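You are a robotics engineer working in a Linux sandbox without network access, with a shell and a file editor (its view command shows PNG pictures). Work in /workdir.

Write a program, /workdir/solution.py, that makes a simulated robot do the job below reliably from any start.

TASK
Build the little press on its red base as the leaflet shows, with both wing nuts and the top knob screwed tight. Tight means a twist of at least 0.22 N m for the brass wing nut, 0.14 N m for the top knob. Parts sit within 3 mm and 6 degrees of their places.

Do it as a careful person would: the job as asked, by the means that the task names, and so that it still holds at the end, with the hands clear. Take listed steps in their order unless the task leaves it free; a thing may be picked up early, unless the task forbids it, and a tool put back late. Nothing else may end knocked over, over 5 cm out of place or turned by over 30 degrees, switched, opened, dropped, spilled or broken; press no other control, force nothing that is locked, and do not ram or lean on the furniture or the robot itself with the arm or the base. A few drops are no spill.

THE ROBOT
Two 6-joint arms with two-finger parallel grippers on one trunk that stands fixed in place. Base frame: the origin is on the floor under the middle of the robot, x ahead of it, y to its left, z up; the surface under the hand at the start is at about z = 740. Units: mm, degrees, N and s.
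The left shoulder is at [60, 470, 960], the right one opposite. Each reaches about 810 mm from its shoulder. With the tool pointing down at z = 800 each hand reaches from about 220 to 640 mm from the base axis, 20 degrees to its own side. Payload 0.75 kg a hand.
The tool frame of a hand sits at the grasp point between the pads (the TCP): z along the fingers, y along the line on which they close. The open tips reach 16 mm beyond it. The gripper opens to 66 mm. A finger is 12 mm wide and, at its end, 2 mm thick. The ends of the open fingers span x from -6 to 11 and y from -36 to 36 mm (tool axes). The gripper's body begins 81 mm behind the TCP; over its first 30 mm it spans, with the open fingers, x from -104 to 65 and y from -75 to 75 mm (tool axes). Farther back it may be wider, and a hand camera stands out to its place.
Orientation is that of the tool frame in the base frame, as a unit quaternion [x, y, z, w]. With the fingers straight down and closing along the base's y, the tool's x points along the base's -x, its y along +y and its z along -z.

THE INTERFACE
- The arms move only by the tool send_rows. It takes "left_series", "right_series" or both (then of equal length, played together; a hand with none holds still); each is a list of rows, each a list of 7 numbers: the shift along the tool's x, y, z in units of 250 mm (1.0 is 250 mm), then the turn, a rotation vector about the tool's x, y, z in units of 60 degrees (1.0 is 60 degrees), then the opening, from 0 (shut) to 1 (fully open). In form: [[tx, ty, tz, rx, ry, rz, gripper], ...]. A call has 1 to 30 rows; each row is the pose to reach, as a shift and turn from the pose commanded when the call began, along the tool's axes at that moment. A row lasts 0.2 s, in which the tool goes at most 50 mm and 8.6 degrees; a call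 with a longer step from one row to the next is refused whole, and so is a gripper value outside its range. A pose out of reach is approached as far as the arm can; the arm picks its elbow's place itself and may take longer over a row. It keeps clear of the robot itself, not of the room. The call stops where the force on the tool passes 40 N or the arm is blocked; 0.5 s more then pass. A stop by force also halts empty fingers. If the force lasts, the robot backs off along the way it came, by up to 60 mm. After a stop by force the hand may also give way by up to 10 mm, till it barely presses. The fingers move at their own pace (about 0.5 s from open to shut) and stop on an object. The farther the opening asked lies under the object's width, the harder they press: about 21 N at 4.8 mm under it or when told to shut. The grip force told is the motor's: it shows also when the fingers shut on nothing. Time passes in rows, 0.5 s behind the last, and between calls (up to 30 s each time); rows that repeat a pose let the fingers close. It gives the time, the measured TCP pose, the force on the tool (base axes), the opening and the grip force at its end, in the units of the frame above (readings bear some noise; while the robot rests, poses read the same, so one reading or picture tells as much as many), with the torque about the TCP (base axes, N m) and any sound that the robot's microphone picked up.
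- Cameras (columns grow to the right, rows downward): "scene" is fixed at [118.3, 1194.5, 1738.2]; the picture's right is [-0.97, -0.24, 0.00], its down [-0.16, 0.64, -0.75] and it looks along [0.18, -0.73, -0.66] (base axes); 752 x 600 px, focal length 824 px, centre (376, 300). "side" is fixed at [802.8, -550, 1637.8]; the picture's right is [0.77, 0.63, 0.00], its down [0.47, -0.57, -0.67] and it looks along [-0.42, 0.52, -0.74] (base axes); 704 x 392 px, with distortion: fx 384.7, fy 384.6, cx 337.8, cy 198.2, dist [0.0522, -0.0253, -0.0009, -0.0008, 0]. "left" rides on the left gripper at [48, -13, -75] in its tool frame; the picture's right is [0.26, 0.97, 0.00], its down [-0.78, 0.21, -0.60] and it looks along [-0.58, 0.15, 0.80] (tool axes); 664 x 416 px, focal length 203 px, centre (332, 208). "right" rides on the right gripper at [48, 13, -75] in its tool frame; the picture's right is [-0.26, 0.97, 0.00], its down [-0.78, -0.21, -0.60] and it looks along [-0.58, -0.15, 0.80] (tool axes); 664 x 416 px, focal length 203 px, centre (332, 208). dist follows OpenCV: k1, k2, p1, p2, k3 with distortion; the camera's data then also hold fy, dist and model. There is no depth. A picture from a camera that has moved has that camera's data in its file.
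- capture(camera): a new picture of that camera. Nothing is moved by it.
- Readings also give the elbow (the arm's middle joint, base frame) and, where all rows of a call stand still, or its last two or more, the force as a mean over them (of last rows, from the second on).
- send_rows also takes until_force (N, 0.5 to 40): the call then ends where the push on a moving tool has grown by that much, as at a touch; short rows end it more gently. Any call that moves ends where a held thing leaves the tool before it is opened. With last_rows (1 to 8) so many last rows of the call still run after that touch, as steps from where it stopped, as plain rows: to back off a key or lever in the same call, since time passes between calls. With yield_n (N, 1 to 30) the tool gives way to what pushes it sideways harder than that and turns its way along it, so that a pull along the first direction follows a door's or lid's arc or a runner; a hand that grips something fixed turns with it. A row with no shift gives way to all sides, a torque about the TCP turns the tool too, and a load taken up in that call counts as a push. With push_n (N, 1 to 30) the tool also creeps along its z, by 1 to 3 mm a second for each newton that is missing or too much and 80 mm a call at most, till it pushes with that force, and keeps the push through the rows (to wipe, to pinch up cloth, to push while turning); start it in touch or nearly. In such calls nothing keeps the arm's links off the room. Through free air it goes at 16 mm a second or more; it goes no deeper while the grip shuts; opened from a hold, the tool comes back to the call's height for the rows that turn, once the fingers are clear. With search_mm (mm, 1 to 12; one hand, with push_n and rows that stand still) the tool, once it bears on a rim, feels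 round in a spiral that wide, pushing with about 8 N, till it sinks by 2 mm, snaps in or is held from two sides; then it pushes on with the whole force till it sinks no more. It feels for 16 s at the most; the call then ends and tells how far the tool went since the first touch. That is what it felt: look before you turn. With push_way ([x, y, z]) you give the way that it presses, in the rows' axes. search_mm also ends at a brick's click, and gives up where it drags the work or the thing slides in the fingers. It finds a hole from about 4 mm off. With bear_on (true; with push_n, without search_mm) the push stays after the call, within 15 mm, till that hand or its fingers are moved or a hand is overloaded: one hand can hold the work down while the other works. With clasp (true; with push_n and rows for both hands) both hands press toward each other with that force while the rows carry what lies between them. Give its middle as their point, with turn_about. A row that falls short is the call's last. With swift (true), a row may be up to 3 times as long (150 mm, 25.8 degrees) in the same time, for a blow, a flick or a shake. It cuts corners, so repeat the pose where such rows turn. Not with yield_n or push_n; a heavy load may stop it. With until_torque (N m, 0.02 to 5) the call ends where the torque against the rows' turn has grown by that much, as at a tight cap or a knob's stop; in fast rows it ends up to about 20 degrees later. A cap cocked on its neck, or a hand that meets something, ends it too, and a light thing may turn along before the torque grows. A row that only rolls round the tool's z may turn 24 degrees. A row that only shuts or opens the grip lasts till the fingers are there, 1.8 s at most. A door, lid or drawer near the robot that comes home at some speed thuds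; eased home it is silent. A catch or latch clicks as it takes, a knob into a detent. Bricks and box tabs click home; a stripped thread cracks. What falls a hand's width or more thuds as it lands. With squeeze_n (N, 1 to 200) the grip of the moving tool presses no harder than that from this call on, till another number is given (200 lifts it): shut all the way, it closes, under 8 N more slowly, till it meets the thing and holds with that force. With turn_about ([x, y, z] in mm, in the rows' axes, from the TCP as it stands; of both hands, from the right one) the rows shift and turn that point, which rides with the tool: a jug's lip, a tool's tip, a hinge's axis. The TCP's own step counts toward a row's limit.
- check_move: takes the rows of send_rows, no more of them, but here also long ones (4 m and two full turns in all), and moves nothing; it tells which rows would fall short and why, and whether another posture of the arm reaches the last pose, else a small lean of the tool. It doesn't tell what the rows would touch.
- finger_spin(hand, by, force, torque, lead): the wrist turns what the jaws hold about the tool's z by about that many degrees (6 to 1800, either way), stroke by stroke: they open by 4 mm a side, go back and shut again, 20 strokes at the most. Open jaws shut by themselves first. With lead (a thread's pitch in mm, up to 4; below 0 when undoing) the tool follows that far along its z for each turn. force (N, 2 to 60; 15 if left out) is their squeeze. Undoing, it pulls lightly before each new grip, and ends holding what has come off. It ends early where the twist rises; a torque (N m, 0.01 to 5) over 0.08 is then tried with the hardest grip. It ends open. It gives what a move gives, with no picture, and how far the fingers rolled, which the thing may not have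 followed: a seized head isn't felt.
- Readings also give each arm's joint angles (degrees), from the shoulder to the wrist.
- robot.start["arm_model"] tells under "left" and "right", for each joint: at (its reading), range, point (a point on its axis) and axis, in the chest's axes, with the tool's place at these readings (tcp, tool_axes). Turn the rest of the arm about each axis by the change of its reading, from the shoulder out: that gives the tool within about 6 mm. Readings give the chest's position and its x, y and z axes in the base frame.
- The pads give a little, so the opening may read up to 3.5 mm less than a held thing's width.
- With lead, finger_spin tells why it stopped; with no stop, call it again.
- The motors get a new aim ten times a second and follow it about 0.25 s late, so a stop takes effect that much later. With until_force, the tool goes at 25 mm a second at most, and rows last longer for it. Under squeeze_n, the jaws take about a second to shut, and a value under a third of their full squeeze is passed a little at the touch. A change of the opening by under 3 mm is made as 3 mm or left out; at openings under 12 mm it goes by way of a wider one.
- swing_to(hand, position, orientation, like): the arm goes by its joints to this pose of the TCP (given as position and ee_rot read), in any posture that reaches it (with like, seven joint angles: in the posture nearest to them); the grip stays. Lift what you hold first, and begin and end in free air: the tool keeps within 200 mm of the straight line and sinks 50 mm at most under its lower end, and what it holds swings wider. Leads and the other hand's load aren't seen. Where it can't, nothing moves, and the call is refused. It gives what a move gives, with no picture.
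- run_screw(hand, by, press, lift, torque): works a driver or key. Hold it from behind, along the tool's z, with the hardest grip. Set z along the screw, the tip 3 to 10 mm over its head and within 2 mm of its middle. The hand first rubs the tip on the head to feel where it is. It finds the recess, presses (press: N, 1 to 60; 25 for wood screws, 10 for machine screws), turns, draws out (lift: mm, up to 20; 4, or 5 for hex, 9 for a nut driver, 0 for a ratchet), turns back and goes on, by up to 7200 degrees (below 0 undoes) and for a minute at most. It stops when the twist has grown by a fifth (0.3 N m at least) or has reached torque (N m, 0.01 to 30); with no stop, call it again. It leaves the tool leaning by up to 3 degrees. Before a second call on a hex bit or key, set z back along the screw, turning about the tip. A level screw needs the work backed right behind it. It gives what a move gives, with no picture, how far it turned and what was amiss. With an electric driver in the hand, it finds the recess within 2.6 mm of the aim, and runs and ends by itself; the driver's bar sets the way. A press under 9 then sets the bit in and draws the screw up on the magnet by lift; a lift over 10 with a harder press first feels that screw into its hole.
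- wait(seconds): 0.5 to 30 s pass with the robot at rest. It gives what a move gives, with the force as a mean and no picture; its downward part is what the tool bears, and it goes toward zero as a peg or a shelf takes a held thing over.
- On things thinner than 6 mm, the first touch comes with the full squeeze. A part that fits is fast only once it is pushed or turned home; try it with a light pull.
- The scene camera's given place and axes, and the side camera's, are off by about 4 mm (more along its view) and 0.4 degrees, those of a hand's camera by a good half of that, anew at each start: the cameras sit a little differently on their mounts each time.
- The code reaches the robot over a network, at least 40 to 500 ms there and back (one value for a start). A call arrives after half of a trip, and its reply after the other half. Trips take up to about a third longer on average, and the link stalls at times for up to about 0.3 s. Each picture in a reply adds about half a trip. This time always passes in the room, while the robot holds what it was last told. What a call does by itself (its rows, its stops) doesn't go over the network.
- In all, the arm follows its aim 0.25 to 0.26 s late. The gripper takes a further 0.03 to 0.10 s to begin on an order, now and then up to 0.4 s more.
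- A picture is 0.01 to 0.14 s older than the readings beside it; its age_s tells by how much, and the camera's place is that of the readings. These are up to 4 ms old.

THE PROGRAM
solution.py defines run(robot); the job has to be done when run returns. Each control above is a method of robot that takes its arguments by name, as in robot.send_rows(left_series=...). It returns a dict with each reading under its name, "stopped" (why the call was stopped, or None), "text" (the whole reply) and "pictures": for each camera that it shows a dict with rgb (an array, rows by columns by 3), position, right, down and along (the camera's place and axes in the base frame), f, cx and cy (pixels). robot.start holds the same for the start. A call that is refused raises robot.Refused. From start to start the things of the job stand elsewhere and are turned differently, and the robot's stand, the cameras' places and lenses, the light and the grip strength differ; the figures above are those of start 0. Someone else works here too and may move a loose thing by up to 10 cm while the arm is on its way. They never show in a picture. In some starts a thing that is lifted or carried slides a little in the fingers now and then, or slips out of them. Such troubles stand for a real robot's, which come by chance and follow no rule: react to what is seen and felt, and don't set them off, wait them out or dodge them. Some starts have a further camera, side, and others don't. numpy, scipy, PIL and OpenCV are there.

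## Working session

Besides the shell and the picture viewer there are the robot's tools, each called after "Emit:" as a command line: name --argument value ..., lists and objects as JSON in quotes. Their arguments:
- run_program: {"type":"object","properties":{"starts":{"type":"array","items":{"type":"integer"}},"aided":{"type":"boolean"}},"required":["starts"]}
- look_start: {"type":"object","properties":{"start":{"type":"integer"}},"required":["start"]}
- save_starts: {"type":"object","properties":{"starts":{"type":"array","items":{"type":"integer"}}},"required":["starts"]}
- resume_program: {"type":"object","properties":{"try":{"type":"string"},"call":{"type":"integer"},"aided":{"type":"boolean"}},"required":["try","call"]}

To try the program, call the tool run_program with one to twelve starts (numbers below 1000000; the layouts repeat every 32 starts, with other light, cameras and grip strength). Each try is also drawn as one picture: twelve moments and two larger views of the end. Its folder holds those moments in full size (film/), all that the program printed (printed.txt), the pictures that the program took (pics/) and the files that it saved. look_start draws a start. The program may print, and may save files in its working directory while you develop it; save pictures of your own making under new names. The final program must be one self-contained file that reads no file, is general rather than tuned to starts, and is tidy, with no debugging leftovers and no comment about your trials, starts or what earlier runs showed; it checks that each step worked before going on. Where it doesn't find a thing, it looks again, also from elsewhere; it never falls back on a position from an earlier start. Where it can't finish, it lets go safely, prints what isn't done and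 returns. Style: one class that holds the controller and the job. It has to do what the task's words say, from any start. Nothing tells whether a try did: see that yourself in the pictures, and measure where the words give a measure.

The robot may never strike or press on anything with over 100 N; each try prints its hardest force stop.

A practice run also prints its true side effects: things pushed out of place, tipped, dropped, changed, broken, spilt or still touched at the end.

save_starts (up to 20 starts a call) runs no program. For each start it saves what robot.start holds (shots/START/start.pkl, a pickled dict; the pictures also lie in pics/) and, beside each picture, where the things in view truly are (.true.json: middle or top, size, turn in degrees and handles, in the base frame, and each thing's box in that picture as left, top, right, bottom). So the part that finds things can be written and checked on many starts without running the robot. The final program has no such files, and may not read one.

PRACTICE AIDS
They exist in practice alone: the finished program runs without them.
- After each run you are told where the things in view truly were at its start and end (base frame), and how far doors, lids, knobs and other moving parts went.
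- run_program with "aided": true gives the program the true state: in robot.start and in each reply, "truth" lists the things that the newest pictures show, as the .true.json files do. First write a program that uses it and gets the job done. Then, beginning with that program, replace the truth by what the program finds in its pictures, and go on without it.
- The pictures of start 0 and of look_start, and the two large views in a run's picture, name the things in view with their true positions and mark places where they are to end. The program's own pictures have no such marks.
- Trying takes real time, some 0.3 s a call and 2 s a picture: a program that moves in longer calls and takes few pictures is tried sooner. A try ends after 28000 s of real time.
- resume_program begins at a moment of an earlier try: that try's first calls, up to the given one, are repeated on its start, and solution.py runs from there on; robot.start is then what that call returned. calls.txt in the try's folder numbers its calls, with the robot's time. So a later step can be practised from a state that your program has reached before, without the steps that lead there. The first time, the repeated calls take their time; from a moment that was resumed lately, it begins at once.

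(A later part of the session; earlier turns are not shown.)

```bash
cd /workdir/runs; ls 022_start9; grep -v "^\S* \S* *\(settle\|lower\|base\)" 022_start9/printed.txt | cut -c1-200 | sed -n '1,400p' | grep -n "" | awk 'NR>20' | grep -v " roll " | head -170
```

```text
calls.pkl
calls.txt
ck
film
film.png
pics
printed.txt
solution.py
views
21:50 147s   fit beam q0.56 w320 [540.8 -204.0 740.1 y13 t1] moved [-0.1  0.9  0.6  0.9 -0.3  0.3] true [ 540 -205  797] y-167 t0 z[740 855]
22:50 147s   lies [540.8 -204.0 740.1 y13 t1]
23:52 150s   fit beam q0.60 w290 [541.5 -204.8 740.2 y13 t1] moved [ 0.4 -0.9  0.1 -0.4 -0.  -0.1] true [ 540 -205  797] y-167 t0 z[740 855]
24:58 157s   gap 0 -> 31.6 force 25.5
25:60 158s   fit beam q0.55 w222 [539.0 -207.3 749.2 y13 t1] moved [-0.1 -0.5  0.1 -0.5 -0.1  0. ] true [ 538 -206  806] y-167 t1 z[747 866]
26:60 158s   in hand [ 0.  -0.  -2.  -0.5 -0.4 -0. ]
27:60 158s  < pick_up True
28:60 158s  > fit_in 
29:62 163s   fit beam q0.65 w213 [410.9 -49.8 862.8 y90 t1] moved [-0.4  0.1  0.3  0.   0.2 -0.1] true [408 -49 920] y-89 t1 z[861 979]
30:62 163s   in hand [ 0.3  0.  -2.3 -0.5 -0.2  0.1]
31:64 165s   fit beam q0.67 w211 [414.1 -49.0 856.0 y90 t0] moved [ 0.  0. -0. -0. -0.  0.] true [411 -49 913] y-90 t0 z[855 971]
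32:64 165s   in hand [ 0.3  0.1 -2.3 -0.5 -0.2  0.1]
33:84 189s   wiggle sank 4.3
34:93 199s   gap 48 -> 47.6 force 0.1
35:95 201s   fit beam q0.68 w298 [413.5 -49.4 815.6 y90 t0] moved [ 0.4 -1.   1.5 -0.  -0.2  0.1] true [411 -49 871] y-90 t0 z[814 929]
36:95 201s   seat off [1.  0.4 1.5]
37:95 201s  ADVANCE nut
38:95 201s  > pick_up nut right cost 9.7 seat None lean 11 45 w42 [599.4 -324.9 748.1 y173 t91] -> [307.9 157.1 744.9 y144 t35] cpu 1
39:97 206s   fit nut q0.61 w143 [600.9 -324.9 749.0 y172 t91] moved [-1.5  0.9  0.2 -0.1 -1.5 -2.7] true [ 600 -313  749] y172 t90 z[740 758]
40:97 206s   lies [600.9 -324.9 749.0 y172 t91]
41:99 209s   fit nut q0.62 w129 [601.0 -325.1 749.3 y171 t91] moved [-0.1  0.3 -0.2 -0.1 -0.3 -1.3] true [ 600 -313  749] y172 t90 z[740 758]
42:107 218s   gap 0 -> 40.9 force 25.9
43:109 219s   fit nut q0.59 w113 [604.0 -325.1 768.5 y171 t89] moved [ 0.1 -0.4 -0.4 -1.9 -0.5  1.9] true [ 603 -313  769] y171 t90 z[759 778]
44:109 219s   in hand [ 0.8 -0.  -2.1 -0.9 -1.3  0.1]
45:109 219s  < pick_up True
46:109 219s  > relay 
47:112 229s   fit nut q0.61 w86 [303.9 157.3 767.8 y142 t34] moved [ 0.3  0.9 -0.3 -1.4 -0.3 -2.6] true [304 163 777] y144 t36 z[763 792]
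48:112 229s   in hand [ 1.3  0.1 -3.3  1.6 -2.7  0.9]
49:121 240s   gap 57.5 -> 58.0 force 0.0
50:123 241s   fit nut q0.59 w166 [307.7 155.5 739.8 y144 t0] moved [-0.8  5.  -0.2  0.   0.1 -0.3] true [303 155 751] y145 t0 z[740 763]
51:123 241s   lies [307.1 154.5 740.4 y145 t0]
52:123 241s  ADVANCE nut
53:123 241s  > pick_up nut left cost 0.2 seat 1 lean 0 0 w42 [307.1 154.5 740.4 y145 t0] -> [412.1 38.2 893.0 y-120 t0] cpu 0
54:127 256s   fit nut q0.57 w139 [305.2 155.0 740.5 y144 t0] moved [ 1.8  0.6  0.1 -0.4  0.  -0.8] true [303 155 751] y145 t0 z[740 763]
55:127 256s   lies [305.2 155.0 740.5 y144 t0]
56:129 259s   fit nut q0.56 w142 [305.4 155.2 740.4 y145 t0] moved [-0.  -0.3 -0.2 -0.1 -0.   0.1] true [303 155 751] y145 t0 z[740 763]
57:133 264s   gap 0 -> 40.9 force 26.0
58:135 265s   fit nut q0.66 w117 [302.8 157.4 758.5 y145 t1] moved [ 0.2 -1.3  0.1  0.1 -0.3 -0.1] true [301 157 769] y145 t1 z[757 781]
59:135 265s   in hand [ 0.7 -0.1  0.1  0.5  0.3  0.1]
60:135 265s  < pick_up True
61:135 265s  > fit_in 
62:137 270s   fit nut q0.68 w117 [413.1 38.4 920.9 y-120 t1] moved [ 0.   0.2 -0.7 -0.6 -0.2  0.2] true [411  38 932] y-120 t1 z[921 944]
63:137 270s   in hand [ 0.4 -0.1  0.8  0.7  0.9 -0.1]
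64:139 273s   fit nut q0.62 w118 [411.5 37.7 904.8 y-120 t0] moved [-0.  -0.  -0.  -0.3 -0.  -0. ] true [409  37 917] y-120 t1 z[905 928]
65:139 273s   in hand [ 0.3 -0.1  0.8  0.7  1.2 -0. ]
66:150 284s   > catch_thread 
67:153 289s   < catch_thread True
68:155 291s   gap 57.5 -> 58.0 force 0.0
69:157 293s   fit nut q0.49 w142 [412.5 38.7 895.1 y179 t2] moved [-0.1 -1.1  2.  -0.9  1.7 -1.3] true [410  38 905] y-179 t0 z[893 916]
70:157 293s   seat off [0.1 1.1 2. ]
71:157 293s  ADVANCE nut
72:157 293s  > screw_down 
73:157 293s   driver left lean 0.0
74:159 298s   fit nut q0.60 w97 [412.1 38.9 893.0 y-179 t0] moved [ 0.1 -0.2  0.  -0.  -0.2  1.7] true [410  38 905] y-179 t0 z[893 916]
75:159 298s   seat off [-0.1  0.2  0. ]
86:173 323s   STOPPED stopped in row 3 (left hand): the torque grew by the amount asked; the commanded pose is now the measured one
88:173 323s   > tighten 
96:180 330s   < tighten 0.08
137:221 418s   STOPPED stopped in row 3 (left hand): the torque grew by the amount asked; the commanded pose is now the measured one
139:221 418s   > tighten 
146:227 425s   < tighten 0.84
148:230 427s   fit nut q0.49 w106 [412.7 38.0 885.9 y-163 t5] moved [-0.1  0.1  0.4  4.6  0.7 16.1] true [410  38 897] y-156 t0 z[886 909]
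149:230 427s   seat off [ 0.1 -0.1  0.4]
150:230 427s  ADVANCE nut
151:230 427s  > pick_up nut right cost 13.7 seat None lean 27 54 w42 [544.9 -477.0 752.9 y140 t117] -> [492.1 -192.9 744.9 y-144 t35] cpu 1
152:233 438s   fit nut q0.49 w156 [544.8 -479.7 753.3 y139 t117] moved [-1.7 -0.6 -2.1  0.1 -1.4  0.2] true [ 551 -471  749] y139 t90 z[740 758]
153:233 438s   lies [544.0 -480.8 748.6 y140 t93]
154:233 438s  < pick_up False
155:233 438s  ADVANCE nut
156:233 438s  > pick_up nut right cost 7.7 seat None lean 25 35 w42 [544.0 -480.8 748.6 y140 t93] -> [492.1 -192.9 744.9 y-144 t35] cpu 1
157:235 442s   fit nut q0.56 w130 [544.2 -480.6 749.3 y139 t93] moved [-0.2  0.8  0.2 -0.4 -0.1  1.8] true [ 551 -471  749] y139 t90 z[740 758]
158:235 442s   lies [544.5 -480.4 749.0 y139 t89]
159:237 444s   fit nut q0.55 w131 [544.8 -480.2 749.3 y139 t89] moved [-0.1  0.3  0.3  0.1  0.  -1.3] true [ 551 -471  749] y139 t90 z[740 758]
160:245 453s   gap 0 -> 40.9 force 25.7
161:247 454s   fit nut q0.60 w96 [543.7 -479.3 765.3 y139 t89] moved [-0.1 -0.1 -0.1 -0.5  0.2  0.7] true [ 550 -470  765] y139 t90 z[756 775]
162:247 454s   in hand [ 0.4  0.  -1.1  0.9 -1.5 -0.5]
163:247 454s  < pick_up True
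164:247 454s  > relay 
165:249 460s   fit nut q0.55 w96 [492.6 -190.2 771.8 y-143 t35] moved [-0.   1.4  0.2 -0.3  0.1  1.2] true [ 485 -185  781] y-144 t37 z[766 795]
166:249 460s   in hand [ 0.8  0.  -2.6 -0.2 -1.8 -1. ]
167:257 469s   gap 57.5 -> 58.0 force 0.1
168:259 470s   fit nut q0.69 w169 [497.0 -194.2 740.5 y-145 t1] moved [-3.2  7.5  0.5  1.   0.1 -1.3] true [ 493 -194  751] y-145 t0 z[740 763]
169:259 470s   lies [497.0 -194.2 740.5 y-145 t1]
170:259 470s  ADVANCE nut
171:259 470s  > pick_up nut right cost 0.3 seat 0 lean 1 0 w42 [497.0 -194.2 740.5 y-145 t1] -> [412.1 -137.8 893.0 y-15 t0] cpu 0
172:261 478s   fit nut q0.57 w137 [494.9 -193.7 740.9 y-145 t1] moved [ 1.4 -1.6  0.4 -0.2  0.1  0.3] true [ 493 -194  751] y-145 t0 z[740 763]
173:261 478s   lies [494.9 -193.7 740.9 y-145 t1]
174:263 480s   fit nut q0.57 w140 [494.6 -193.3 741.1 y-145 t1] moved [-0.  -0.6  0.3 -0.3 -0.   0.1] true [ 493 -194  751] y-145 t0 z[740 763]
175:269 487s   gap 0 -> 40.9 force 26.0
176:271 488s   fit nut q0.68 w116 [491.3 -194.7 759.0 y-144 t1] moved [-0.1  0.4  1.7 -0.6  0.2  0.8] true [ 491 -196  769] y-145 t2 z[756 781]
177:271 488s   in hand [-0.7  0.1 -3.9 -0.1 -0.2 -0.8]
178:271 488s  < pick_up True
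179:271 488s  > fit_in 
180:273 495s   fit nut q0.64 w116 [412.4 -137.4 918.6 y-14 t0] moved [-0.  -0.3  0.3 -0.3  0.1 -0.1] true [ 410 -136  928] y-15 t1 z[916 940]
181:273 495s   in hand [-0.5  0.1 -4.2 -0.2  0.2 -0.7]
182:275 497s   fit nut q0.63 w116 [412.2 -135.5 906.9 y-14 t1] moved [ 0.  -0.1  0.2  0.1 -0.1 -0.1] true [ 410 -134  916] y-15 t2 z[904 928]
183:275 497s   in hand [-0.4  0.1 -4.4 -0.2  0.  -0.6]
184:284 510s   wiggle sank 0.2
185:286 516s   wiggle sank 1.4
186:287 517s   > catch_thread 
187:291 522s   < catch_thread True
188:293 525s   gap 57.5 -> 58.0 force 0.2
189:295 526s   fit nut q0.60 w142 [411.2 -138.4 893.9 y-76 t1] moved [ 0.1 -0.5  0.7 -0.6 -0.2 -1.5] true [ 410 -138  905] y-76 t0 z[893 916]
190:295 526s   seat off [-0.5 -0.2  0.7]
191:295 526s  ADVANCE nut
192:295 526s  > screw_down 
193:295 526s   driver right lean 0.0
194:297 531s   fit nut q0.59 w102 [412.8 -138.3 894.3 y-76 t0] moved [ 0.6 -0.   1.2 -0.   0.4  0.1] true [ 410 -138  905] y-76 t0 z[893 916]
195:297 531s   seat off [ 0.1 -0.6  1.2]
246:351 650s   STOPPED stopped in row 3 (right hand): the torque grew by the amount asked; the commanded pose is now the measured one
248:351 650s   > tighten 
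255:357 656s   < tighten 0.82
256:358 657s   STOPPED stopped in row 1 (right hand): the held thing left the tool; the commanded pose is now the measured one
258:360 659s   fit nut q0.54 w118 [412.1 -139.5 889.6 y-57 t1] moved [ 1.4 -0.5  4.1  0.3 -1.2 18.9] true [ 410 -138  897] y-57 t0 z[886 909]
259:360 659s   seat off [-0.1 -1.5  4.1]
260:360 659s   !! screw_down it is not down on its seat
261:nut: it is not down on its seat
262:360 659s  > withdraw 
263:362 665s  > take_stock 
264:382 704s   SURVEY 0 [364, 366, 368, 370, 373, 375, 377, 379, 381, 382]
265:382 704s  stock cpu 8 12 parts; leaflet [717.3 -79.7 743.4 y-1 t0]
266:382 704s  ADVANCE nut
267:382 704s  > screw_down 
268:382 704s   driver right lean 0.0
269:384 717s   fit nut q0.52 w104 [412.6 -138.1 886.4 y-57 t0] moved [ 0.3  0.1  0.8 -0.3  0.1 -0.2] true [ 410 -138  897] y-57 t0 z[886 909]
270:384 717s   seat off [ 0.3 -0.2  0.8]
273:390 726s   STOPPED stopped in row 4 (right hand): the torque grew by the amount asked; the commanded pose is now the measured one
275:390 726s   > tighten 
282:396 732s   < tighten 1.16
284:399 734s   fit nut q0.62 w124 [411.4 -139.4 889.9 y107 t0] moved [  0.9  -1.3   4.1  -0.3   0.4 163.8] true [ 410 -138  897] y-73 t0 z[886 909]
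285:399 734s   seat off [-0.6 -1.4  4.1]
286:399 734s   !! screw_down it is not down on its seat
287:nut: it is not down on its seat
288:399 734s  > withdraw 
289:401 740s  > take_stock 
290:421 779s   SURVEY 0 [403, 405, 407, 409, 412, 414, 416, 418, 420, 421]
291:421 779s  stock cpu 7 12 parts; leaflet [717.4 -79.8 743.5 y-1 t0]
292:421 779s  ADVANCE nut
293:421 779s  > screw_down 
294:421 779s   driver right lean 0.0
295:423 790s   fit nut q0.52 w105 [412.8 -138.4 886.6 y107 t1] moved [-0.4 -0.1  1.1  0.1 -0.5 -0.3] true [ 410 -138  897] y-73 t0 z[886 909]
296:423 790s   seat off [ 0.2 -0.4  1.1]
299:429 799s   STOPPED stopped in row 5 (right hand): the torque grew by the amount asked; the commanded pose is now the measured one
301:429 799s   > tighten 
307:434 804s   < tighten 0.96
308:435 805s   STOPPED stopped in row 1 (right hand): the held thing left the tool; the commanded pose is now the measured one
310:437 806s   fit nut q0.63 w120 [411.7 -138.9 887.2 y-86 t1] moved [ -0.6   0.7   1.6   0.1  -0.9 167.3] true [ 410 -138  897] y-86 t0 z[886 909]
311:437 806s   seat off [-0.5 -0.8  1.6]
312:437 806s  ADVANCE wheel
313:437 806s  > pick_up wheel right cost 0.0 seat 0 lean 0 0 w8 [399.6 -546.0 740.0 y14 t0] -> [412.1 -49.8 910.0 y90 t0] cpu 0
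314:439 812s   fit wheel q0.50 w323 [398.9 -546.2 740.9 y13 t1] moved [-0.7 -0.1  0.9 -0.4  0.4 -0.8] true [ 399 -546  746] y105 t0 z[740 752]
315:439 812s   lies [398.9 -546.2 740.9 y13 t1]
316:441 814s   fit wheel q0.52 w303 [398.6 -546.1 741.1 y15 t1] moved [-0.3  0.1  0.2 -0.   0.1  1.1] true [ 399 -546  746] y105 t0 z[740 752]
317:445 819s   gap 0 -> 7.0 force 25.9
318:447 820s   fit wheel q0.33 w291 [397.2 -546.0 755.0 y15 t1] moved [ 0.6 -0.6 -1.4 -0.8 -1.  -0.1] true [ 397 -547  761] y105 t1 z[755 768]
319:447 820s   in hand [ 0.3 -0.   2.2  0.2 -1.2  0.1]
320:447 820s  < pick_up True
321:447 820s  > fit_in 
322:449 828s   fit wheel q0.56 w283 [408.3 -49.9 951.3 y91 t0] moved [-0.7 -0.5  0.6  0.3  0.2  0.6] true [407 -49 957] y-179 t1 z[950 964]
323:449 828s   in hand [-0.  -0.9  1.6  0.2 -0.8 -0.5]
324:451 830s   fit wheel q0.59 w287 [413.8 -52.3 930.7 y90 t1] moved [-0.1 -0.1  0.1  0.2  0.1 -0. ] true [412 -52 936] y179 t1 z[929 944]
325:451 830s   in hand [-0.  -1.1  1.5  0.2 -0.6 -0.5]
326:468 849s   gap 24 -> 24.1 force 0.0
327:470 850s   fit wheel q0.60 w299 [412.4 -49.8 910.2 y89 t0] moved [ 0.2 -0.5  0.2  0.  -0.2 -0.5] true [410 -49 916] y180 t0 z[910 922]
328:470 850s   seat off [0.5 0.2 0.2]
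329:470 850s  ADVANCE knob
330:470 850s  > pick_up knob right cost 0.1 seat 0 lean 0 0 w26 [537.6 -381.3 740.2 y-0 t0] -> [412.1 -49.8 928.0 y90 t0] cpu 0
331:472 855s   fit knob q0.56 w78 [538.6 -380.6 740.1 y-1 t0] moved [ 1.   0.7 -0.  -0.   0.  -1. ] true [ 537 -380  751] y41 t0 z[740 762]
332:472 855s   lies [538.6 -380.6 740.1 y-1 t0]
333:474 857s   fit knob q0.48 w78 [538.6 -380.6 740.0 y-3 t0] moved [ 0.   0.1 -0.1  0.  -0.  -1.8] true [ 537 -380  751] y41 t0 z[740 762]
```

```bash
cd /workdir/runs; for s in 9 11; do echo == $s; grep -E " roll |tighten|driver" 022_start$s/printed.txt | cut -c1-130 | awk '/tighten/{print; p=1; next} /driver/{print; next} {if (p>0) print}' | head -130; done
```

```text
== 9
157 293s   driver left lean 0.0
173 323s   > tighten 
174 324s    roll -35.2 -> -35.6 twist 0.01 gap 25.8 F [7.0, -9.9, -0.9] z 902.7 true [410  38 904] y-165 t0 z[892 915]
175 325s    roll -31.7 -> -32.0 twist 0.02 gap 25.8 F [17.6, -21.6, 1.8] z 901.9 true [410  38 904] y-165 t0 z[892 915]
176 326s    roll -28.2 -> -28.6 twist 0.01 gap 25.8 F [5.8, -7.6, -2.3] z 903.1 true [410  38 904] y-165 t0 z[892 915]
177 327s    roll -24.7 -> -24.9 twist 0.01 gap 25.8 F [-4.6, 5.2, -4.2] z 903.8 true [410  38 904] y-165 t0 z[892 915]
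178 328s    roll -21.2 -> -21.6 twist 0.01 gap 25.8 F [-4.6, 5.9, -4.8] z 904.6 true [410  38 904] y-165 t0 z[892 915]
179 329s    roll -17.7 -> -18.5 twist 0.10 gap 26.1 F [15.0, -17.2, 2.1] z 904.2 true [410  38 904] y-169 t0 z[892 915]
180 330s    roll -14.2 -> -15.2 twist 0.05 gap 25.8 F [-2.6, 3.2, -4.5] z 904.2 true [410  38 904] y-169 t0 z[892 915]
180 330s   < tighten 0.08
181 332s   roll 105.0 -> 104.3 twist 0.05 gap 26.1 F [-6.5, 9.3, -5.4] z 907.2 true [410  38 903] y69 t0 z[892 915]
182 333s   roll 96.3 -> 96.7 twist -0.03 gap 25.8 F [-3.9, 4.0, -4.1] z 907.5 true [410  38 903] y69 t0 z[892 915]
183 337s   roll -125.7 -> -125.5 twist 0.00 gap 55.7 F [4.8, -6.3, 1.3] z 909.3 true [410  38 903] y69 t0 z[892 915]
184 338s   roll -70.0 -> -70.6 twist 0.01 gap 26.1 F [-6.0, 7.3, -3.2] z 909.4 true [410  38 903] y59 t0 z[892 915]
185 341s   roll 105.0 -> 104.2 twist 0.01 gap 26.4 F [11.2, -14.8, 2.9] z 909.7 true [410  38 903] y-110 t0 z[891 914]
186 342s   roll 96.2 -> 96.2 twist -0.04 gap 25.8 F [3.0, -3.1, 1.1] z 909.1 true [410  38 903] y-111 t0 z[891 914]
187 345s   roll -125.8 -> -125.8 twist 0.04 gap 55.7 F [-2.3, 2.7, -3.1] z 907.5 true [410  38 903] y-111 t0 z[891 914]
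188 347s   roll -70.0 -> -70.5 twist 0.08 gap 26.1 F [5.1, -4.6, -1.5] z 907.3 true [410  38 902] y-122 t0 z[891 914]
189 350s   roll 105.0 -> 104.4 twist 0.05 gap 26.1 F [1.6, -0.1, 0.7] z 908.9 true [410  38 902] y70 t0 z[890 913]
190 350s   roll 96.4 -> 96.4 twist -0.01 gap 25.8 F [-3.7, 4.9, -2.7] z 907.9 true [410  38 902] y70 t0 z[890 913]
191 354s   roll -125.6 -> -125.3 twist 0.01 gap 55.7 F [7.8, -9.4, 2.2] z 910.5 true [410  38 902] y70 t0 z[890 913]
192 356s   roll -70.0 -> -70.4 twist 0.02 gap 26.1 F [3.5, -2.0, -0.1] z 910.5 true [410  38 902] y58 t0 z[890 913]
193 358s   roll 105.0 -> 104.3 twist 0.03 gap 26.1 F [-4.7, 6.6, -3.0] z 908.1 true [410  38 901] y-110 t0 z[890 913]
194 359s   roll 96.3 -> 96.3 twist 0.02 gap 25.8 F [6.9, -8.5, 1.8] z 908.2 true [410  38 901] y-110 t0 z[890 913]
195 363s   roll -125.7 -> -125.6 twist -0.01 gap 55.7 F [0.4, -0.5, 0.0] z 910.1 true [410  38 901] y-110 t0 z[890 913]
196 365s   roll -70.0 -> -70.7 twist 0.01 gap 26.1 F [5.7, -5.6, 1.6] z 910.4 true [410  38 901] y-119 t0 z[890 913]
197 367s   roll 105.0 -> 104.2 twist 0.04 gap 26.1 F [2.3, -0.8, -0.5] z 908.9 true [410  38 901] y71 t0 z[889 912]
198 368s   roll 96.2 -> 96.3 twist -0.01 gap 25.8 F [-9.8, 12.6, -3.2] z 910.3 true [410  38 901] y71 t0 z[889 912]
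199 371s   roll -125.8 -> -125.6 twist -0.00 gap 55.7 F [-8.2, 10.3, -3.4] z 909.5 true [410  38 901] y71 t0 z[889 912]
200 373s   roll -70.0 -> -70.8 twist 0.03 gap 26.1 F [-7.9, 11.6, -2.7] z 910.0 true [410  38 901] y57 t0 z[889 912]
201 376s   roll 105.0 -> 104.1 twist 0.03 gap 26.1 F [-1.1, 1.9, -0.4] z 910.0 true [410  38 900] y-109 t0 z[889 912]
202 376s   roll 96.1 -> 96.2 twist -0.03 gap 25.8 F [-7.9, 10.3, -2.3] z 909.8 true [410  38 900] y-109 t0 z[889 912]
203 380s   roll -125.9 -> -125.5 twist -0.02 gap 55.7 F [-0.8, 0.8, -1.5] z 910.2 true [410  38 900] y-109 t0 z[889 912]
204 382s   roll -70.0 -> -70.7 twist 0.04 gap 25.8 F [-2.4, 3.3, -1.8] z 910.4 true [410  38 900] y-122 t0 z[888 911]
205 384s   roll 105.0 -> 104.2 twist 0.05 gap 26.1 F [4.8, -5.9, -0.4] z 909.6 true [410  38 899] y72 t0 z[888 911]
206 385s   roll 96.2 -> 96.2 twist 0.02 gap 25.8 F [3.3, -2.6, -0.4] z 909.6 true [410  38 899] y71 t0 z[888 911]
207 389s   roll -125.8 -> -125.5 twist -0.00 gap 55.7 F [-8.9, 11.6, -3.6] z 911.5 true [410  38 899] y71 t0 z[888 911]
208 390s   roll -70.0 -> -70.4 twist 0.03 gap 26.1 F [-7.2, 9.2, -3.3] z 911.5 true [410  38 899] y61 t0 z[888 911]
209 393s   roll 105.0 -> 104.4 twist 0.06 gap 26.1 F [0.1, -0.8, 1.1] z 911.7 true [410  38 899] y-108 t0 z[887 910]
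210 394s   roll 96.4 -> 96.4 twist -0.01 gap 25.8 F [9.0, -10.4, 1.9] z 909.8 true [410  38 899] y-108 t0 z[887 910]
211 398s   roll -125.6 -> -125.7 twist 0.00 gap 55.7 F [1.1, -2.4, 0.1] z 911.1 true [410  38 899] y-108 t0 z[887 910]
212 399s   roll -70.0 -> -70.5 twist 0.01 gap 26.1 F [5.3, -6.1, 1.3] z 911.0 true [410  38 899] y-119 t0 z[887 910]
213 402s   roll 105.0 -> 104.3 twist 0.04 gap 26.1 F [-1.6, 2.3, -0.4] z 910.3 true [410  38 898] y72 t0 z[887 910]
214 403s   roll 96.3 -> 96.4 twist -0.05 gap 25.8 F [8.7, -11.1, 3.2] z 910.4 true [410  38 898] y72 t0 z[887 910]
215 406s   roll -125.7 -> -125.6 twist -0.00 gap 55.7 F [1.5, -3.2, 0.3] z 909.4 true [410  38 898] y72 t0 z[887 910]
216 408s   roll -70.0 -> -70.7 twist 0.05 gap 25.8 F [5.7, -6.9, 1.7] z 909.6 true [410  38 898] y58 t0 z[887 910]
217 410s   roll 105.0 -> 104.3 twist 0.02 gap 26.1 F [-5.0, 8.6, -3.2] z 909.5 true [410  38 898] y-108 t0 z[886 909]
218 411s   roll 96.3 -> 96.5 twist 0.01 gap 25.8 F [-7.1, 8.7, -2.8] z 911.1 true [410  38 898] y-109 t0 z[886 909]
219 415s   roll -125.7 -> -125.4 twist 0.02 gap 55.7 F [-9.0, 11.1, -3.3] z 909.9 true [410  38 898] y-109 t0 z[886 909]
220 417s   roll -70.0 -> -70.7 twist 0.06 gap 26.1 F [5.1, -6.4, 0.6] z 910.0 true [410  38 897] y-119 t0 z[886 909]
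221 418s   roll 105.0 -> -37.9 twist -0.02 gap 24.1 F [2.6, -2.3, 1.5] z 910.1 true [410  38 897] y-151 t0 z[886 909]
221 418s   > tighten 
222 419s    roll -34.4 -> -34.9 twist 0.07 gap 27.3 F [-8.3, 10.1, -3.6] z 910.5 true [410  38 897] y-151 t0 z[886 909]
223 420s    roll -30.9 -> -31.2 twist 0.04 gap 27.3 F [-1.5, 1.2, -1.6] z 910.5 true [410  38 897] y-151 t0 z[886 909]
224 421s    roll -27.4 -> -29.2 twist 0.28 gap 27.8 F [-6.4, 7.0, -3.4] z 910.8 true [410  38 897] y-151 t0 z[886 909]
225 423s    roll -23.9 -> -27.3 twist 0.55 gap 28.4 F [-0.1, -1.0, 1.7] z 910.8 true [410  38 897] y-151 t0 z[886 909]
226 424s    roll -20.4 -> -25.4 twist 0.79 gap 28.4 F [3.9, -7.0, 3.4] z 910.7 true [410  38 897] y-153 t0 z[886 909]
227 425s    roll -16.9 -> -22.4 twist 0.89 gap 28.7 F [-5.6, 4.0, -1.0] z 910.8 true [410  38 897] y-156 t0 z[886 909]
227 425s   < tighten 0.84
228 426s   roll -34.4 -> -34.0 twist 0.01 gap 26.4 F [0.7, -0.8, -0.6] z 910.8 true [410  38 897] y-156 t0 z[886 909]
295 526s   driver right lean 0.0
301 536s   roll -61.4 -> -61.2 twist -0.01 gap 54.8 F [1.8, 1.0, 4.0] z 906.7 true [ 410 -138  905] y-76 t0 z[893 916]
302 538s   roll -61.4 -> -61.2 twist 0.01 gap 25.8 F [-3.9, -4.8, 1.2] z 906.5 true [ 410 -138  905] y-76 t0 z[893 916]
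303 542s   roll 105.0 -> 104.4 twist 0.07 gap 26.1 F [-7.6, -7.0, 0.7] z 904.5 true [ 410 -138  904] y165 t0 z[893 916]
304 542s   roll 96.4 -> 96.7 twist 0.00 gap 25.8 F [-5.1, -6.2, 0.0] z 904.5 true [ 410 -138  904] y165 t0 z[893 916]
305 547s   roll -125.6 -> -125.3 twist 0.01 gap 56.0 F [-2.2, -1.0, 1.3] z 903.4 true [ 410 -138  904] y165 t0 z[893 916]
306 549s   roll -70.0 -> -70.9 twist 0.08 gap 26.4 F [-2.2, -1.9, 0.0] z 903.2 true [ 410 -138  904] y158 t0 z[893 916]
307 551s   roll 105.0 -> 104.4 twist 0.01 gap 26.4 F [2.9, 3.1, 3.0] z 903.2 true [ 410 -138  904] y-16 t0 z[892 915]
308 552s   roll 96.4 -> 96.8 twist -0.01 gap 25.8 F [3.3, 3.9, 1.6] z 903.1 true [ 410 -138  904] y-16 t0 z[892 915]
309 556s   roll -125.6 -> -125.0 twist -0.04 gap 56.0 F [-10.4, -9.1, -1.7] z 904.0 true [ 410 -138  904] y-16 t0 z[892 915]
310 557s   roll -70.0 -> -70.7 twist 0.06 gap 26.1 F [-2.0, -0.6, 0.4] z 903.8 true [ 410 -138  904] y-22 t0 z[892 915]
311 560s   roll 105.0 -> 104.4 twist 0.07 gap 26.4 F [2.4, 0.8, 3.0] z 903.4 true [ 410 -138  903] y164 t0 z[892 915]
312 561s   roll 96.4 -> 96.5 twist -0.01 gap 25.8 F [-0.1, -0.5, 1.5] z 903.2 true [ 410 -138  903] y164 t0 z[892 915]
313 565s   roll -125.6 -> -125.4 twist 0.02 gap 56.0 F [-0.4, -1.6, 0.1] z 902.8 true [ 410 -138  903] y164 t0 z[892 915]
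314 566s   roll -70.0 -> -70.6 twist 0.04 gap 26.4 F [-2.7, -2.1, -0.4] z 902.8 true [ 410 -138  903] y157 t0 z[892 915]
315 569s   roll 105.0 -> 104.4 twist 0.05 gap 26.4 F [-1.6, -1.9, 1.4] z 902.8 true [ 410 -138  902] y-15 t0 z[891 914]
316 570s   roll 96.4 -> 96.8 twist 0.00 gap 25.8 F [-3.3, -4.2, 0.6] z 903.2 true [ 410 -138  902] y-15 t0 z[891 914]
317 574s   roll -125.6 -> -125.2 twist -0.01 gap 56.0 F [-10.1, -9.2, -0.2] z 903.7 true [ 410 -138  902] y-15 t0 z[891 914]
318 576s   roll -70.0 -> -70.7 twist 0.02 gap 26.1 F [3.0, 3.1, 2.2] z 903.4 true [ 410 -138  902] y-21 t0 z[891 914]
319 578s   roll 105.0 -> 104.2 twist 0.03 gap 26.1 F [-2.5, -2.6, -0.5] z 902.2 true [ 410 -138  902] y164 t0 z[890 913]
320 579s   roll 96.2 -> 96.2 twist 0.01 gap 26.1 F [-1.6, -1.1, 0.1] z 902.2 true [ 410 -138  902] y164 t0 z[890 913]
321 583s   roll -125.8 -> -124.8 twist -0.00 gap 56.0 F [-4.9, -6.8, -3.6] z 902.4 true [ 410 -138  902] y164 t0 z[890 913]
322 584s   roll -70.0 -> -70.6 twist 0.05 gap 26.1 F [0.9, 0.1, 0.6] z 902.4 true [ 410 -138  902] y159 t0 z[890 913]
323 587s   roll 105.0 -> 104.3 twist 0.04 gap 26.4 F [1.9, 1.9, 2.1] z 902.4 true [ 410 -138  901] y-15 t0 z[890 913]
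324 588s   roll 96.3 -> 96.9 twist -0.04 gap 26.1 F [0.7, 0.1, 0.9] z 902.4 true [ 410 -138  901] y-15 t0 z[890 913]
325 592s   roll -125.7 -> -124.4 twist -0.24 gap 56.3 F [2.4, -3.0, -1.1] z 902.2 true [ 410 -138  901] y-15 t0 z[890 913]
326 594s   roll -70.0 -> -70.8 twist 0.06 gap 26.7 F [-3.6, -2.8, 0.5] z 902.3 true [ 410 -138  901] y-22 t0 z[890 913]
327 596s   roll 105.0 -> 104.3 twist 0.05 gap 25.8 F [3.4, 2.5, 2.8] z 902.2 true [ 410 -138  901] y164 t0 z[889 912]
328 597s   roll 96.3 -> 96.6 twist 0.01 gap 25.5 F [-5.9, -5.7, -0.9] z 902.3 true [ 410 -138  901] y164 t0 z[889 912]
329 602s   roll -125.7 -> -125.5 twist 0.02 gap 55.4 F [2.2, 2.0, 2.1] z 902.4 true [ 410 -138  901] y164 t0 z[889 912]
330 603s   roll -70.0 -> -70.7 twist 0.03 gap 25.8 F [-1.4, -1.4, -0.2] z 902.4 true [ 410 -138  901] y155 t0 z[889 912]
331 606s   roll 105.0 -> 104.4 twist 0.05 gap 25.8 F [-0.1, -0.5, 1.6] z 902.3 true [ 410 -138  900] y-15 t0 z[888 911]
332 607s   roll 96.4 -> 96.8 twist 0.01 gap 25.5 F [-6.0, -6.4, 0.1] z 902.3 true [ 410 -138  900] y-15 t0 z[888 911]
333 611s   roll -125.6 -> -125.2 twist -0.02 gap 55.7 F [-2.2, -2.7, -2.0] z 902.4 true [ 410 -138  900] y-15 t0 z[888 911]
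334 613s   roll -70.0 -> -70.6 twist 0.07 gap 25.8 F [3.3, 3.0, 0.1] z 902.2 true [ 410 -138  900] y-20 t0 z[888 911]
335 615s   roll 105.0 -> 104.0 twist 0.09 gap 25.8 F [-2.0, -1.6, 0.0] z 902.2 true [ 410 -138  899] y166 t0 z[888 911]
336 616s   roll 96.0 -> 96.6 twist -0.04 gap 25.5 F [-1.9, -3.2, -0.6] z 902.2 true [ 410 -138  899] y166 t0 z[888 911]
337 620s   roll -126.0 -> -125.6 twist 0.00 gap 55.7 F [-2.7, -3.4, 1.5] z 902.3 true [ 410 -138  899] y166 t0 z[888 911]
338 622s   roll -70.0 -> -70.7 twist 0.09 gap 25.8 F [-0.6, -0.9, 0.3] z 902.5 true [ 410 -138  899] y158 t0 z[888 911]
339 624s   roll 105.0 -> 104.6 twist 0.05 gap 26.1 F [2.2, 1.6, 3.4] z 902.6 true [ 410 -138  899] y-15 t0 z[887 910]
340 625s   roll 96.6 -> 97.0 twist 0.03 gap 25.5 F [-1.9, -1.7, 0.1] z 902.6 true [ 410 -138  899] y-15 t0 z[887 910]
341 628s   roll -125.4 -> -124.0 twist -0.20 gap 55.7 F [-0.3, -3.2, -2.8] z 902.3 true [ 410 -138  899] y-15 t0 z[887 910]
342 630s   roll -70.0 -> -70.9 twist 0.04 gap 26.1 F [4.5, 4.9, 2.6] z 902.4 true [ 410 -138  899] y-19 t0 z[887 910]
343 633s   roll 105.0 -> 104.3 twist 0.05 gap 26.1 F [-7.0, -5.8, 0.1] z 902.3 true [ 410 -138  898] y166 t0 z[887 910]
344 634s   roll 96.3 -> 96.4 twist -0.04 gap 25.8 F [-2.8, -2.5, 0.2] z 902.4 true [ 410 -138  898] y166 t0 z[887 910]
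345 638s   roll -125.7 -> -125.4 twist -0.02 gap 55.7 F [-4.2, -4.0, 0.1] z 902.3 true [ 410 -138  898] y166 t0 z[887 910]
346 640s   roll -70.0 -> -70.6 twist 0.06 gap 26.1 F [2.8, 2.8, 1.1] z 902.4 true [ 410 -138  898] y160 t0 z[887 910]
347 642s   roll 105.0 -> 104.2 twist 0.07 gap 26.4 F [-1.6, -2.5, 0.5] z 902.5 true [ 410 -138  897] y-13 t0 z[886 909]
348 643s   roll 96.2 -> 96.6 twist -0.00 gap 25.8 F [-1.9, -0.5, -0.8] z 902.5 true [ 410 -138  897] y-13 t0 z[886 909]
349 646s   roll -125.8 -> -124.5 twist -0.22 gap 56.0 F [-2.1, -7.2, -2.9] z 902.1 true [ 410 -138  897] y-13 t0 z[886 909]
350 648s   roll -70.0 -> -71.1 twist 0.15 gap 26.7 F [-4.3, -3.0, -2.1] z 902.5 true [ 410 -138  897] y-17 t0 z[886 909]
351 650s   roll 105.0 -> -43.9 twist 0.01 gap 22.6 F [-0.6, -0.4, -1.0] z 902.7 true [ 410 -138  897] y-56 t0 z[886 909]
351 650s   > tighten 
352 651s    roll -40.4 -> -40.9 twist 0.03 gap 25.8 F [-1.7, -0.5, -5.9] z 903.8 true [ 410 -138  897] y-56 t0 z[886 909]
353 652s    roll -36.9 -> -37.4 twist 0.01 gap 25.8 F [-2.4, -1.5, -4.4] z 904.6 true [ 410 -138  897] y-56 t0 z[886 909]
354 653s    roll -33.4 -> -34.1 twist 0.04 gap 25.8 F [1.1, 1.4, -3.8] z 905.2 true [ 410 -138  897] y-56 t0 z[886 909]
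355 654s    roll -29.9 -> -31.1 twist 0.12 gap 26.1 F [1.3, 1.5, -3.3] z 905.3 true [ 410 -138  897] y-56 t0 z[886 909]
356 655s    roll -26.4 -> -29.7 twist 0.43 gap 26.7 F [2.1, 1.3, 0.1] z 905.4 true [ 410 -138  897] y-56 t0 z[886 909]
357 656s    roll -22.9 -> -28.7 twist 0.88 gap 27.0 F [4.7, 1.5, -0.1] z 905.5 true [ 410 -138  897] y-57 t0 z[886 909]
357 656s   < tighten 0.82
358 657s   roll -40.7 -> -40.9 twist -0.04 gap 25.5 F [-3.6, -3.5, -0.9] z 906.0 true [ 410 -138  897] y-57 t0 z[886 909]
382 704s   driver right lean 0.0
388 723s   roll -80.2 -> -80.0 twist 0.04 gap 55.7 F [0.9, 0.3, 4.8] z 906.6 true [ 410 -138  897] y-57 t0 z[886 909]
389 724s   roll -70.0 -> -70.4 twist 0.02 gap 25.5 F [0.3, 0.7, 3.9] z 906.1 true [ 410 -138  897] y-57 t0 z[886 909]
390 726s   roll 105.0 -> -25.6 twist -0.02 gap 24.4 F [-3.7, -3.6, -0.9] z 905.9 true [ 410 -138  897] y-72 t0 z[886 909]
390 726s   > tighten 
391 726s    roll -22.1 -> -22.8 twist 0.10 gap 24.4 F [-5.4, -3.4, -3.7] z 906.3 true [ 410 -138  897] y-72 t0 z[886 909]
392 728s    roll -18.6 -> -19.4 twist 0.09 gap 24.6 F [1.8, 1.7, -2.5] z 906.6 true [ 410 -138  897] y-72 t0 z[886 909]
393 728s    roll -15.1 -> -16.1 twist 0.09 gap 24.4 F [7.1, 6.5, -0.7] z 907.0 true [ 410 -138  897] y-72 t0 z[886 909]
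394 730s    roll -11.6 -> -14.5 twist 0.45 gap 25.2 F [-2.3, -3.3, -7.3] z 907.1 true [ 410 -138  897] y-72 t0 z[886 909]
== 11
140 238s   driver right lean 0.0
198 352s   > tighten 
199 353s    roll -36.4 -> -37.1 twist 0.10 gap 26.7 F [-0.3, -0.4, -7.6] z 912.4 true [410 -62 897] y-48 t0 z[886 909]
200 354s    roll -32.9 -> -34.0 twist 0.16 gap 27.0 F [1.1, 1.7, -6.8] z 913.0 true [410 -62 897] y-48 t0 z[886 909]
201 355s    roll -29.4 -> -31.0 twist 0.17 gap 27.0 F [10.6, 12.2, -0.5] z 913.1 true [410 -62 897] y-48 t0 z[886 909]
202 356s    roll -25.9 -> -28.6 twist 0.34 gap 28.1 F [2.7, 3.4, -8.1] z 913.4 true [410 -62 897] y-48 t0 z[886 909]
203 356s    roll -22.4 -> -26.5 twist 0.63 gap 28.4 F [4.3, 6.0, -8.5] z 913.6 true [410 -62 897] y-48 t0 z[886 909]
204 357s    roll -18.9 -> -24.2 twist 0.84 gap 28.4 F [16.2, 16.6, -2.8] z 913.5 true [410 -62 897] y-50 t0 z[886 909]
205 358s    roll -15.4 -> -21.3 twist 0.96 gap 28.4 F [19.2, 19.7, -1.0] z 913.5 true [410 -62 897] y-52 t0 z[886 909]
205 358s   < tighten 0.9
206 359s   roll -33.3 -> -33.0 twist -0.03 gap 25.9 F [13.0, 14.5, -0.5] z 913.9 true [410 -62 897] y-53 t0 z[886 909]
307 511s   driver right lean 0.0
313 520s   roll -55.5 -> -55.7 twist -0.02 gap 57.0 F [1.9, 0.9, 3.3] z 906.4 true [ 410 -238  905] y90 t0 z[893 916]
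314 522s   roll -55.5 -> -55.7 twist -0.06 gap 25.9 F [2.6, 1.8, 2.6] z 906.2 true [ 410 -238  905] y90 t0 z[893 916]
315 524s   roll 105.0 -> 104.5 twist 0.07 gap 26.2 F [3.6, 2.6, 3.6] z 905.3 true [ 410 -238  904] y-24 t0 z[893 916]
316 525s   roll 96.5 -> 96.5 twist 0.02 gap 25.9 F [-3.0, -1.3, 0.6] z 905.2 true [ 410 -238  904] y-24 t0 z[893 916]
317 529s   roll -125.5 -> -125.2 twist 0.02 gap 55.9 F [2.3, 1.1, 2.3] z 905.3 true [ 410 -238  904] y-24 t0 z[893 916]
318 530s   roll -70.0 -> -70.7 twist 0.06 gap 26.2 F [-0.7, -0.6, 0.4] z 905.3 true [ 410 -238  904] y-36 t0 z[893 916]
319 533s   roll 105.0 -> 104.4 twist 0.08 gap 26.5 F [1.8, 2.3, 2.0] z 904.9 true [ 410 -238  904] y157 t0 z[892 915]
320 534s   roll 96.4 -> 97.1 twist -0.08 gap 25.9 F [-1.9, -2.2, 0.5] z 904.9 true [ 410 -238  904] y157 t0 z[892 915]
321 537s   roll -125.6 -> -125.2 twist -0.01 gap 55.9 F [-0.2, -1.2, 1.3] z 904.3 true [ 410 -238  904] y157 t0 z[892 915]
322 538s   roll -70.0 -> -70.5 twist 0.10 gap 26.5 F [-1.9, -0.2, 0.8] z 904.3 true [ 410 -238  904] y143 t0 z[892 915]
323 541s   roll 105.0 -> 104.6 twist 0.06 gap 26.5 F [-1.8, -0.4, -1.1] z 904.2 true [ 410 -238  903] y-23 t0 z[892 915]
324 542s   roll 96.6 -> 96.6 twist -0.00 gap 25.9 F [0.7, 0.5, 1.3] z 904.4 true [ 410 -238  903] y-23 t0 z[892 915]
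325 545s   roll -125.4 -> -125.1 twist -0.05 gap 55.9 F [-2.1, -0.7, 0.1] z 904.2 true [ 410 -238  903] y-23 t0 z[892 915]
326 546s   roll -70.0 -> -70.8 twist 0.07 gap 26.2 F [-4.1, -2.0, -0.4] z 903.9 true [ 410 -238  903] y-38 t0 z[892 915]
327 549s   roll 105.0 -> 104.3 twist -0.02 gap 26.2 F [1.9, 2.6, 2.2] z 903.9 true [ 410 -238  903] y157 t0 z[891 914]
328 549s   roll 96.3 -> 96.4 twist 0.06 gap 25.9 F [0.7, 0.0, 1.0] z 903.9 true [ 410 -238  903] y157 t0 z[891 914]
329 553s   roll -125.7 -> -125.3 twist -0.03 gap 55.9 F [-6.7, -3.4, -0.1] z 903.8 true [ 410 -238  903] y157 t0 z[891 914]
330 554s   roll -70.0 -> -70.7 twist 0.11 gap 26.2 F [-2.0, 0.1, -0.6] z 903.8 true [ 410 -238  902] y143 t0 z[891 914]
331 556s   roll 105.0 -> 104.3 twist 0.06 gap 26.2 F [-0.1, 0.0, 1.3] z 903.8 true [ 410 -238  902] y-23 t0 z[890 913]
332 557s   roll 96.3 -> 96.2 twist 0.02 gap 25.9 F [0.2, 0.6, 1.7] z 903.7 true [ 410 -238  902] y-24 t0 z[890 913]
333 561s   roll -125.7 -> -125.7 twist 0.00 gap 55.9 F [-1.3, -1.3, 0.3] z 903.7 true [ 410 -238  902] y-24 t0 z[890 913]
334 562s   roll -70.0 -> -70.7 twist 0.01 gap 26.2 F [-3.4, -1.0, -2.0] z 903.4 true [ 410 -238  902] y-36 t0 z[890 913]
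335 565s   roll 105.0 -> 104.3 twist 0.07 gap 26.5 F [-3.3, -0.6, -0.9] z 903.5 true [ 410 -238  901] y158 t0 z[890 913]
336 566s   roll 96.3 -> 96.5 twist -0.05 gap 25.9 F [-0.5, -0.4, -0.7] z 903.4 true [ 410 -238  901] y157 t0 z[890 913]
337 569s   roll -125.7 -> -125.5 twist -0.06 gap 55.9 F [-2.5, -1.5, -0.9] z 903.5 true [ 410 -238  901] y157 t0 z[890 913]
338 571s   roll -70.0 -> -70.8 twist 0.07 gap 26.5 F [-5.7, -2.2, -0.4] z 903.7 true [ 410 -238  901] y142 t0 z[890 913]
339 573s   roll 105.0 -> 104.1 twist 0.09 gap 26.5 F [2.4, 1.4, 1.9] z 903.5 true [ 410 -238  901] y-22 t0 z[889 912]
340 574s   roll 96.1 -> 96.0 twist 0.04 gap 25.9 F [3.0, 2.5, 1.1] z 903.4 true [ 410 -238  901] y-22 t0 z[889 912]
341 577s   roll -125.9 -> -125.5 twist -0.04 gap 55.9 F [4.1, 2.3, 0.1] z 903.5 true [ 410 -238  901] y-22 t0 z[889 912]
342 579s   roll -70.0 -> -70.9 twist 0.10 gap 26.2 F [-1.0, 0.0, 0.1] z 903.4 true [ 410 -238  901] y-36 t0 z[889 912]
343 581s   roll 105.0 -> 103.9 twist 0.07 gap 26.5 F [-0.6, 0.4, -1.0] z 903.3 true [ 410 -238  900] y158 t0 z[888 912]
344 582s   roll 95.9 -> 96.0 twist -0.03 gap 25.9 F [2.8, 2.1, 1.8] z 903.3 true [ 410 -238  900] y158 t0 z[889 912]
345 586s   roll -126.1 -> -125.9 twist 0.00 gap 55.9 F [1.2, 1.1, 1.7] z 903.3 true [ 410 -238  900] y158 t0 z[889 912]
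346 588s   roll -70.0 -> -70.5 twist 0.09 gap 26.5 F [-0.5, -0.1, -2.1] z 903.6 true [ 410 -238  900] y145 t0 z[888 911]
347 590s   roll 105.0 -> 104.2 twist 0.03 gap 26.5 F [1.8, 3.6, 0.8] z 903.7 true [ 410 -238  899] y-22 t0 z[888 911]
348 591s   roll 96.2 -> 96.0 twist -0.00 gap 25.9 F [-0.5, -0.7, 0.1] z 903.6 true [ 410 -238  899] y-22 t0 z[888 911]
349 594s   roll -125.8 -> -125.6 twist 0.05 gap 55.9 F [0.7, 0.2, -0.7] z 903.2 true [ 410 -238  899] y-22 t0 z[888 911]
350 596s   roll -70.0 -> -70.9 twist 0.06 gap 26.5 F [-0.9, -0.3, -0.7] z 903.3 true [ 410 -238  899] y-36 t0 z[888 911]
351 598s   roll 105.0 -> 104.3 twist 0.00 gap 26.2 F [1.4, 1.4, 1.1] z 903.5 true [ 410 -238  899] y158 t0 z[887 910]
352 599s   roll 96.3 -> 96.2 twist 0.02 gap 25.9 F [0.5, 0.8, 1.0] z 903.4 true [ 410 -238  899] y158 t0 z[887 910]
353 602s   roll -125.7 -> -125.6 twist 0.00 gap 55.9 F [-0.3, 0.7, 0.8] z 903.4 true [ 410 -238  899] y158 t0 z[887 910]
354 604s   roll -70.0 -> -70.8 twist 0.09 gap 26.5 F [-2.1, -0.1, -1.2] z 903.4 true [ 410 -238  899] y142 t0 z[887 910]
355 606s   roll 105.0 -> 104.6 twist 0.01 gap 26.2 F [4.1, 3.2, 1.4] z 903.4 true [ 410 -238  898] y-22 t0 z[887 910]
356 607s   roll 96.6 -> 96.7 twist -0.00 gap 25.9 F [-0.9, -0.2, -0.3] z 903.2 true [ 410 -238  898] y-22 t0 z[887 910]
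357 610s   roll -125.4 -> -125.4 twist -0.02 gap 55.9 F [-6.4, -4.0, -0.6] z 903.4 true [ 410 -238  898] y-22 t0 z[887 910]
358 612s   roll -70.0 -> -71.0 twist 0.07 gap 26.5 F [2.8, 2.4, -0.1] z 903.3 true [ 410 -238  898] y-37 t0 z[887 910]
359 614s   roll 105.0 -> 104.5 twist 0.01 gap 26.2 F [0.5, 0.8, -0.2] z 903.3 true [ 410 -238  898] y158 t0 z[886 909]
360 615s   roll 96.5 -> 96.7 twist -0.01 gap 25.9 F [-1.2, 0.4, 0.1] z 903.3 true [ 410 -238  898] y158 t0 z[886 909]
361 618s   roll -125.5 -> -125.1 twist 0.02 gap 55.9 F [2.2, 1.1, -0.4] z 903.2 true [ 410 -238  898] y158 t0 z[886 909]
362 620s   roll -70.0 -> -70.9 twist 0.15 gap 27.0 F [-2.0, -1.1, -2.4] z 903.3 true [ 410 -238  897] y149 t0 z[886 909]
363 621s   roll 105.0 -> -38.0 twist 0.00 gap 25.4 F [0.7, 0.6, 1.1] z 903.4 true [ 410 -238  897] y115 t0 z[886 909]
363 621s   > tighten 
364 622s    roll -34.5 -> -35.4 twist 0.15 gap 26.2 F [2.3, 1.7, -8.1] z 905.1 true [ 410 -238  897] y115 t0 z[886 909]
365 623s    roll -31.0 -> -32.2 twist 0.18 gap 26.2 F [5.3, 4.1, -6.0] z 905.4 true [ 410 -238  897] y115 t0 z[886 909]
366 624s    roll -27.5 -> -29.8 twist 0.35 gap 26.7 F [7.6, 5.4, -3.3] z 905.3 true [ 410 -238  897] y115 t0 z[886 909]
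367 624s    roll -24.0 -> -28.6 twist 0.67 gap 27.0 F [0.1, 0.2, -5.7] z 905.4 true [ 410 -238  897] y115 t0 z[886 909]
368 625s    roll -20.5 -> -26.1 twist 0.87 gap 27.0 F [2.1, -1.2, -6.5] z 905.4 true [ 410 -238  897] y113 t0 z[886 909]
368 625s   < tighten 0.81
369 627s   roll -38.1 -> -38.2 twist 0.03 gap 25.4 F [-1.5, -1.1, -0.2] z 905.6 true [ 410 -238  897] y113 t0 z[886 909]
```

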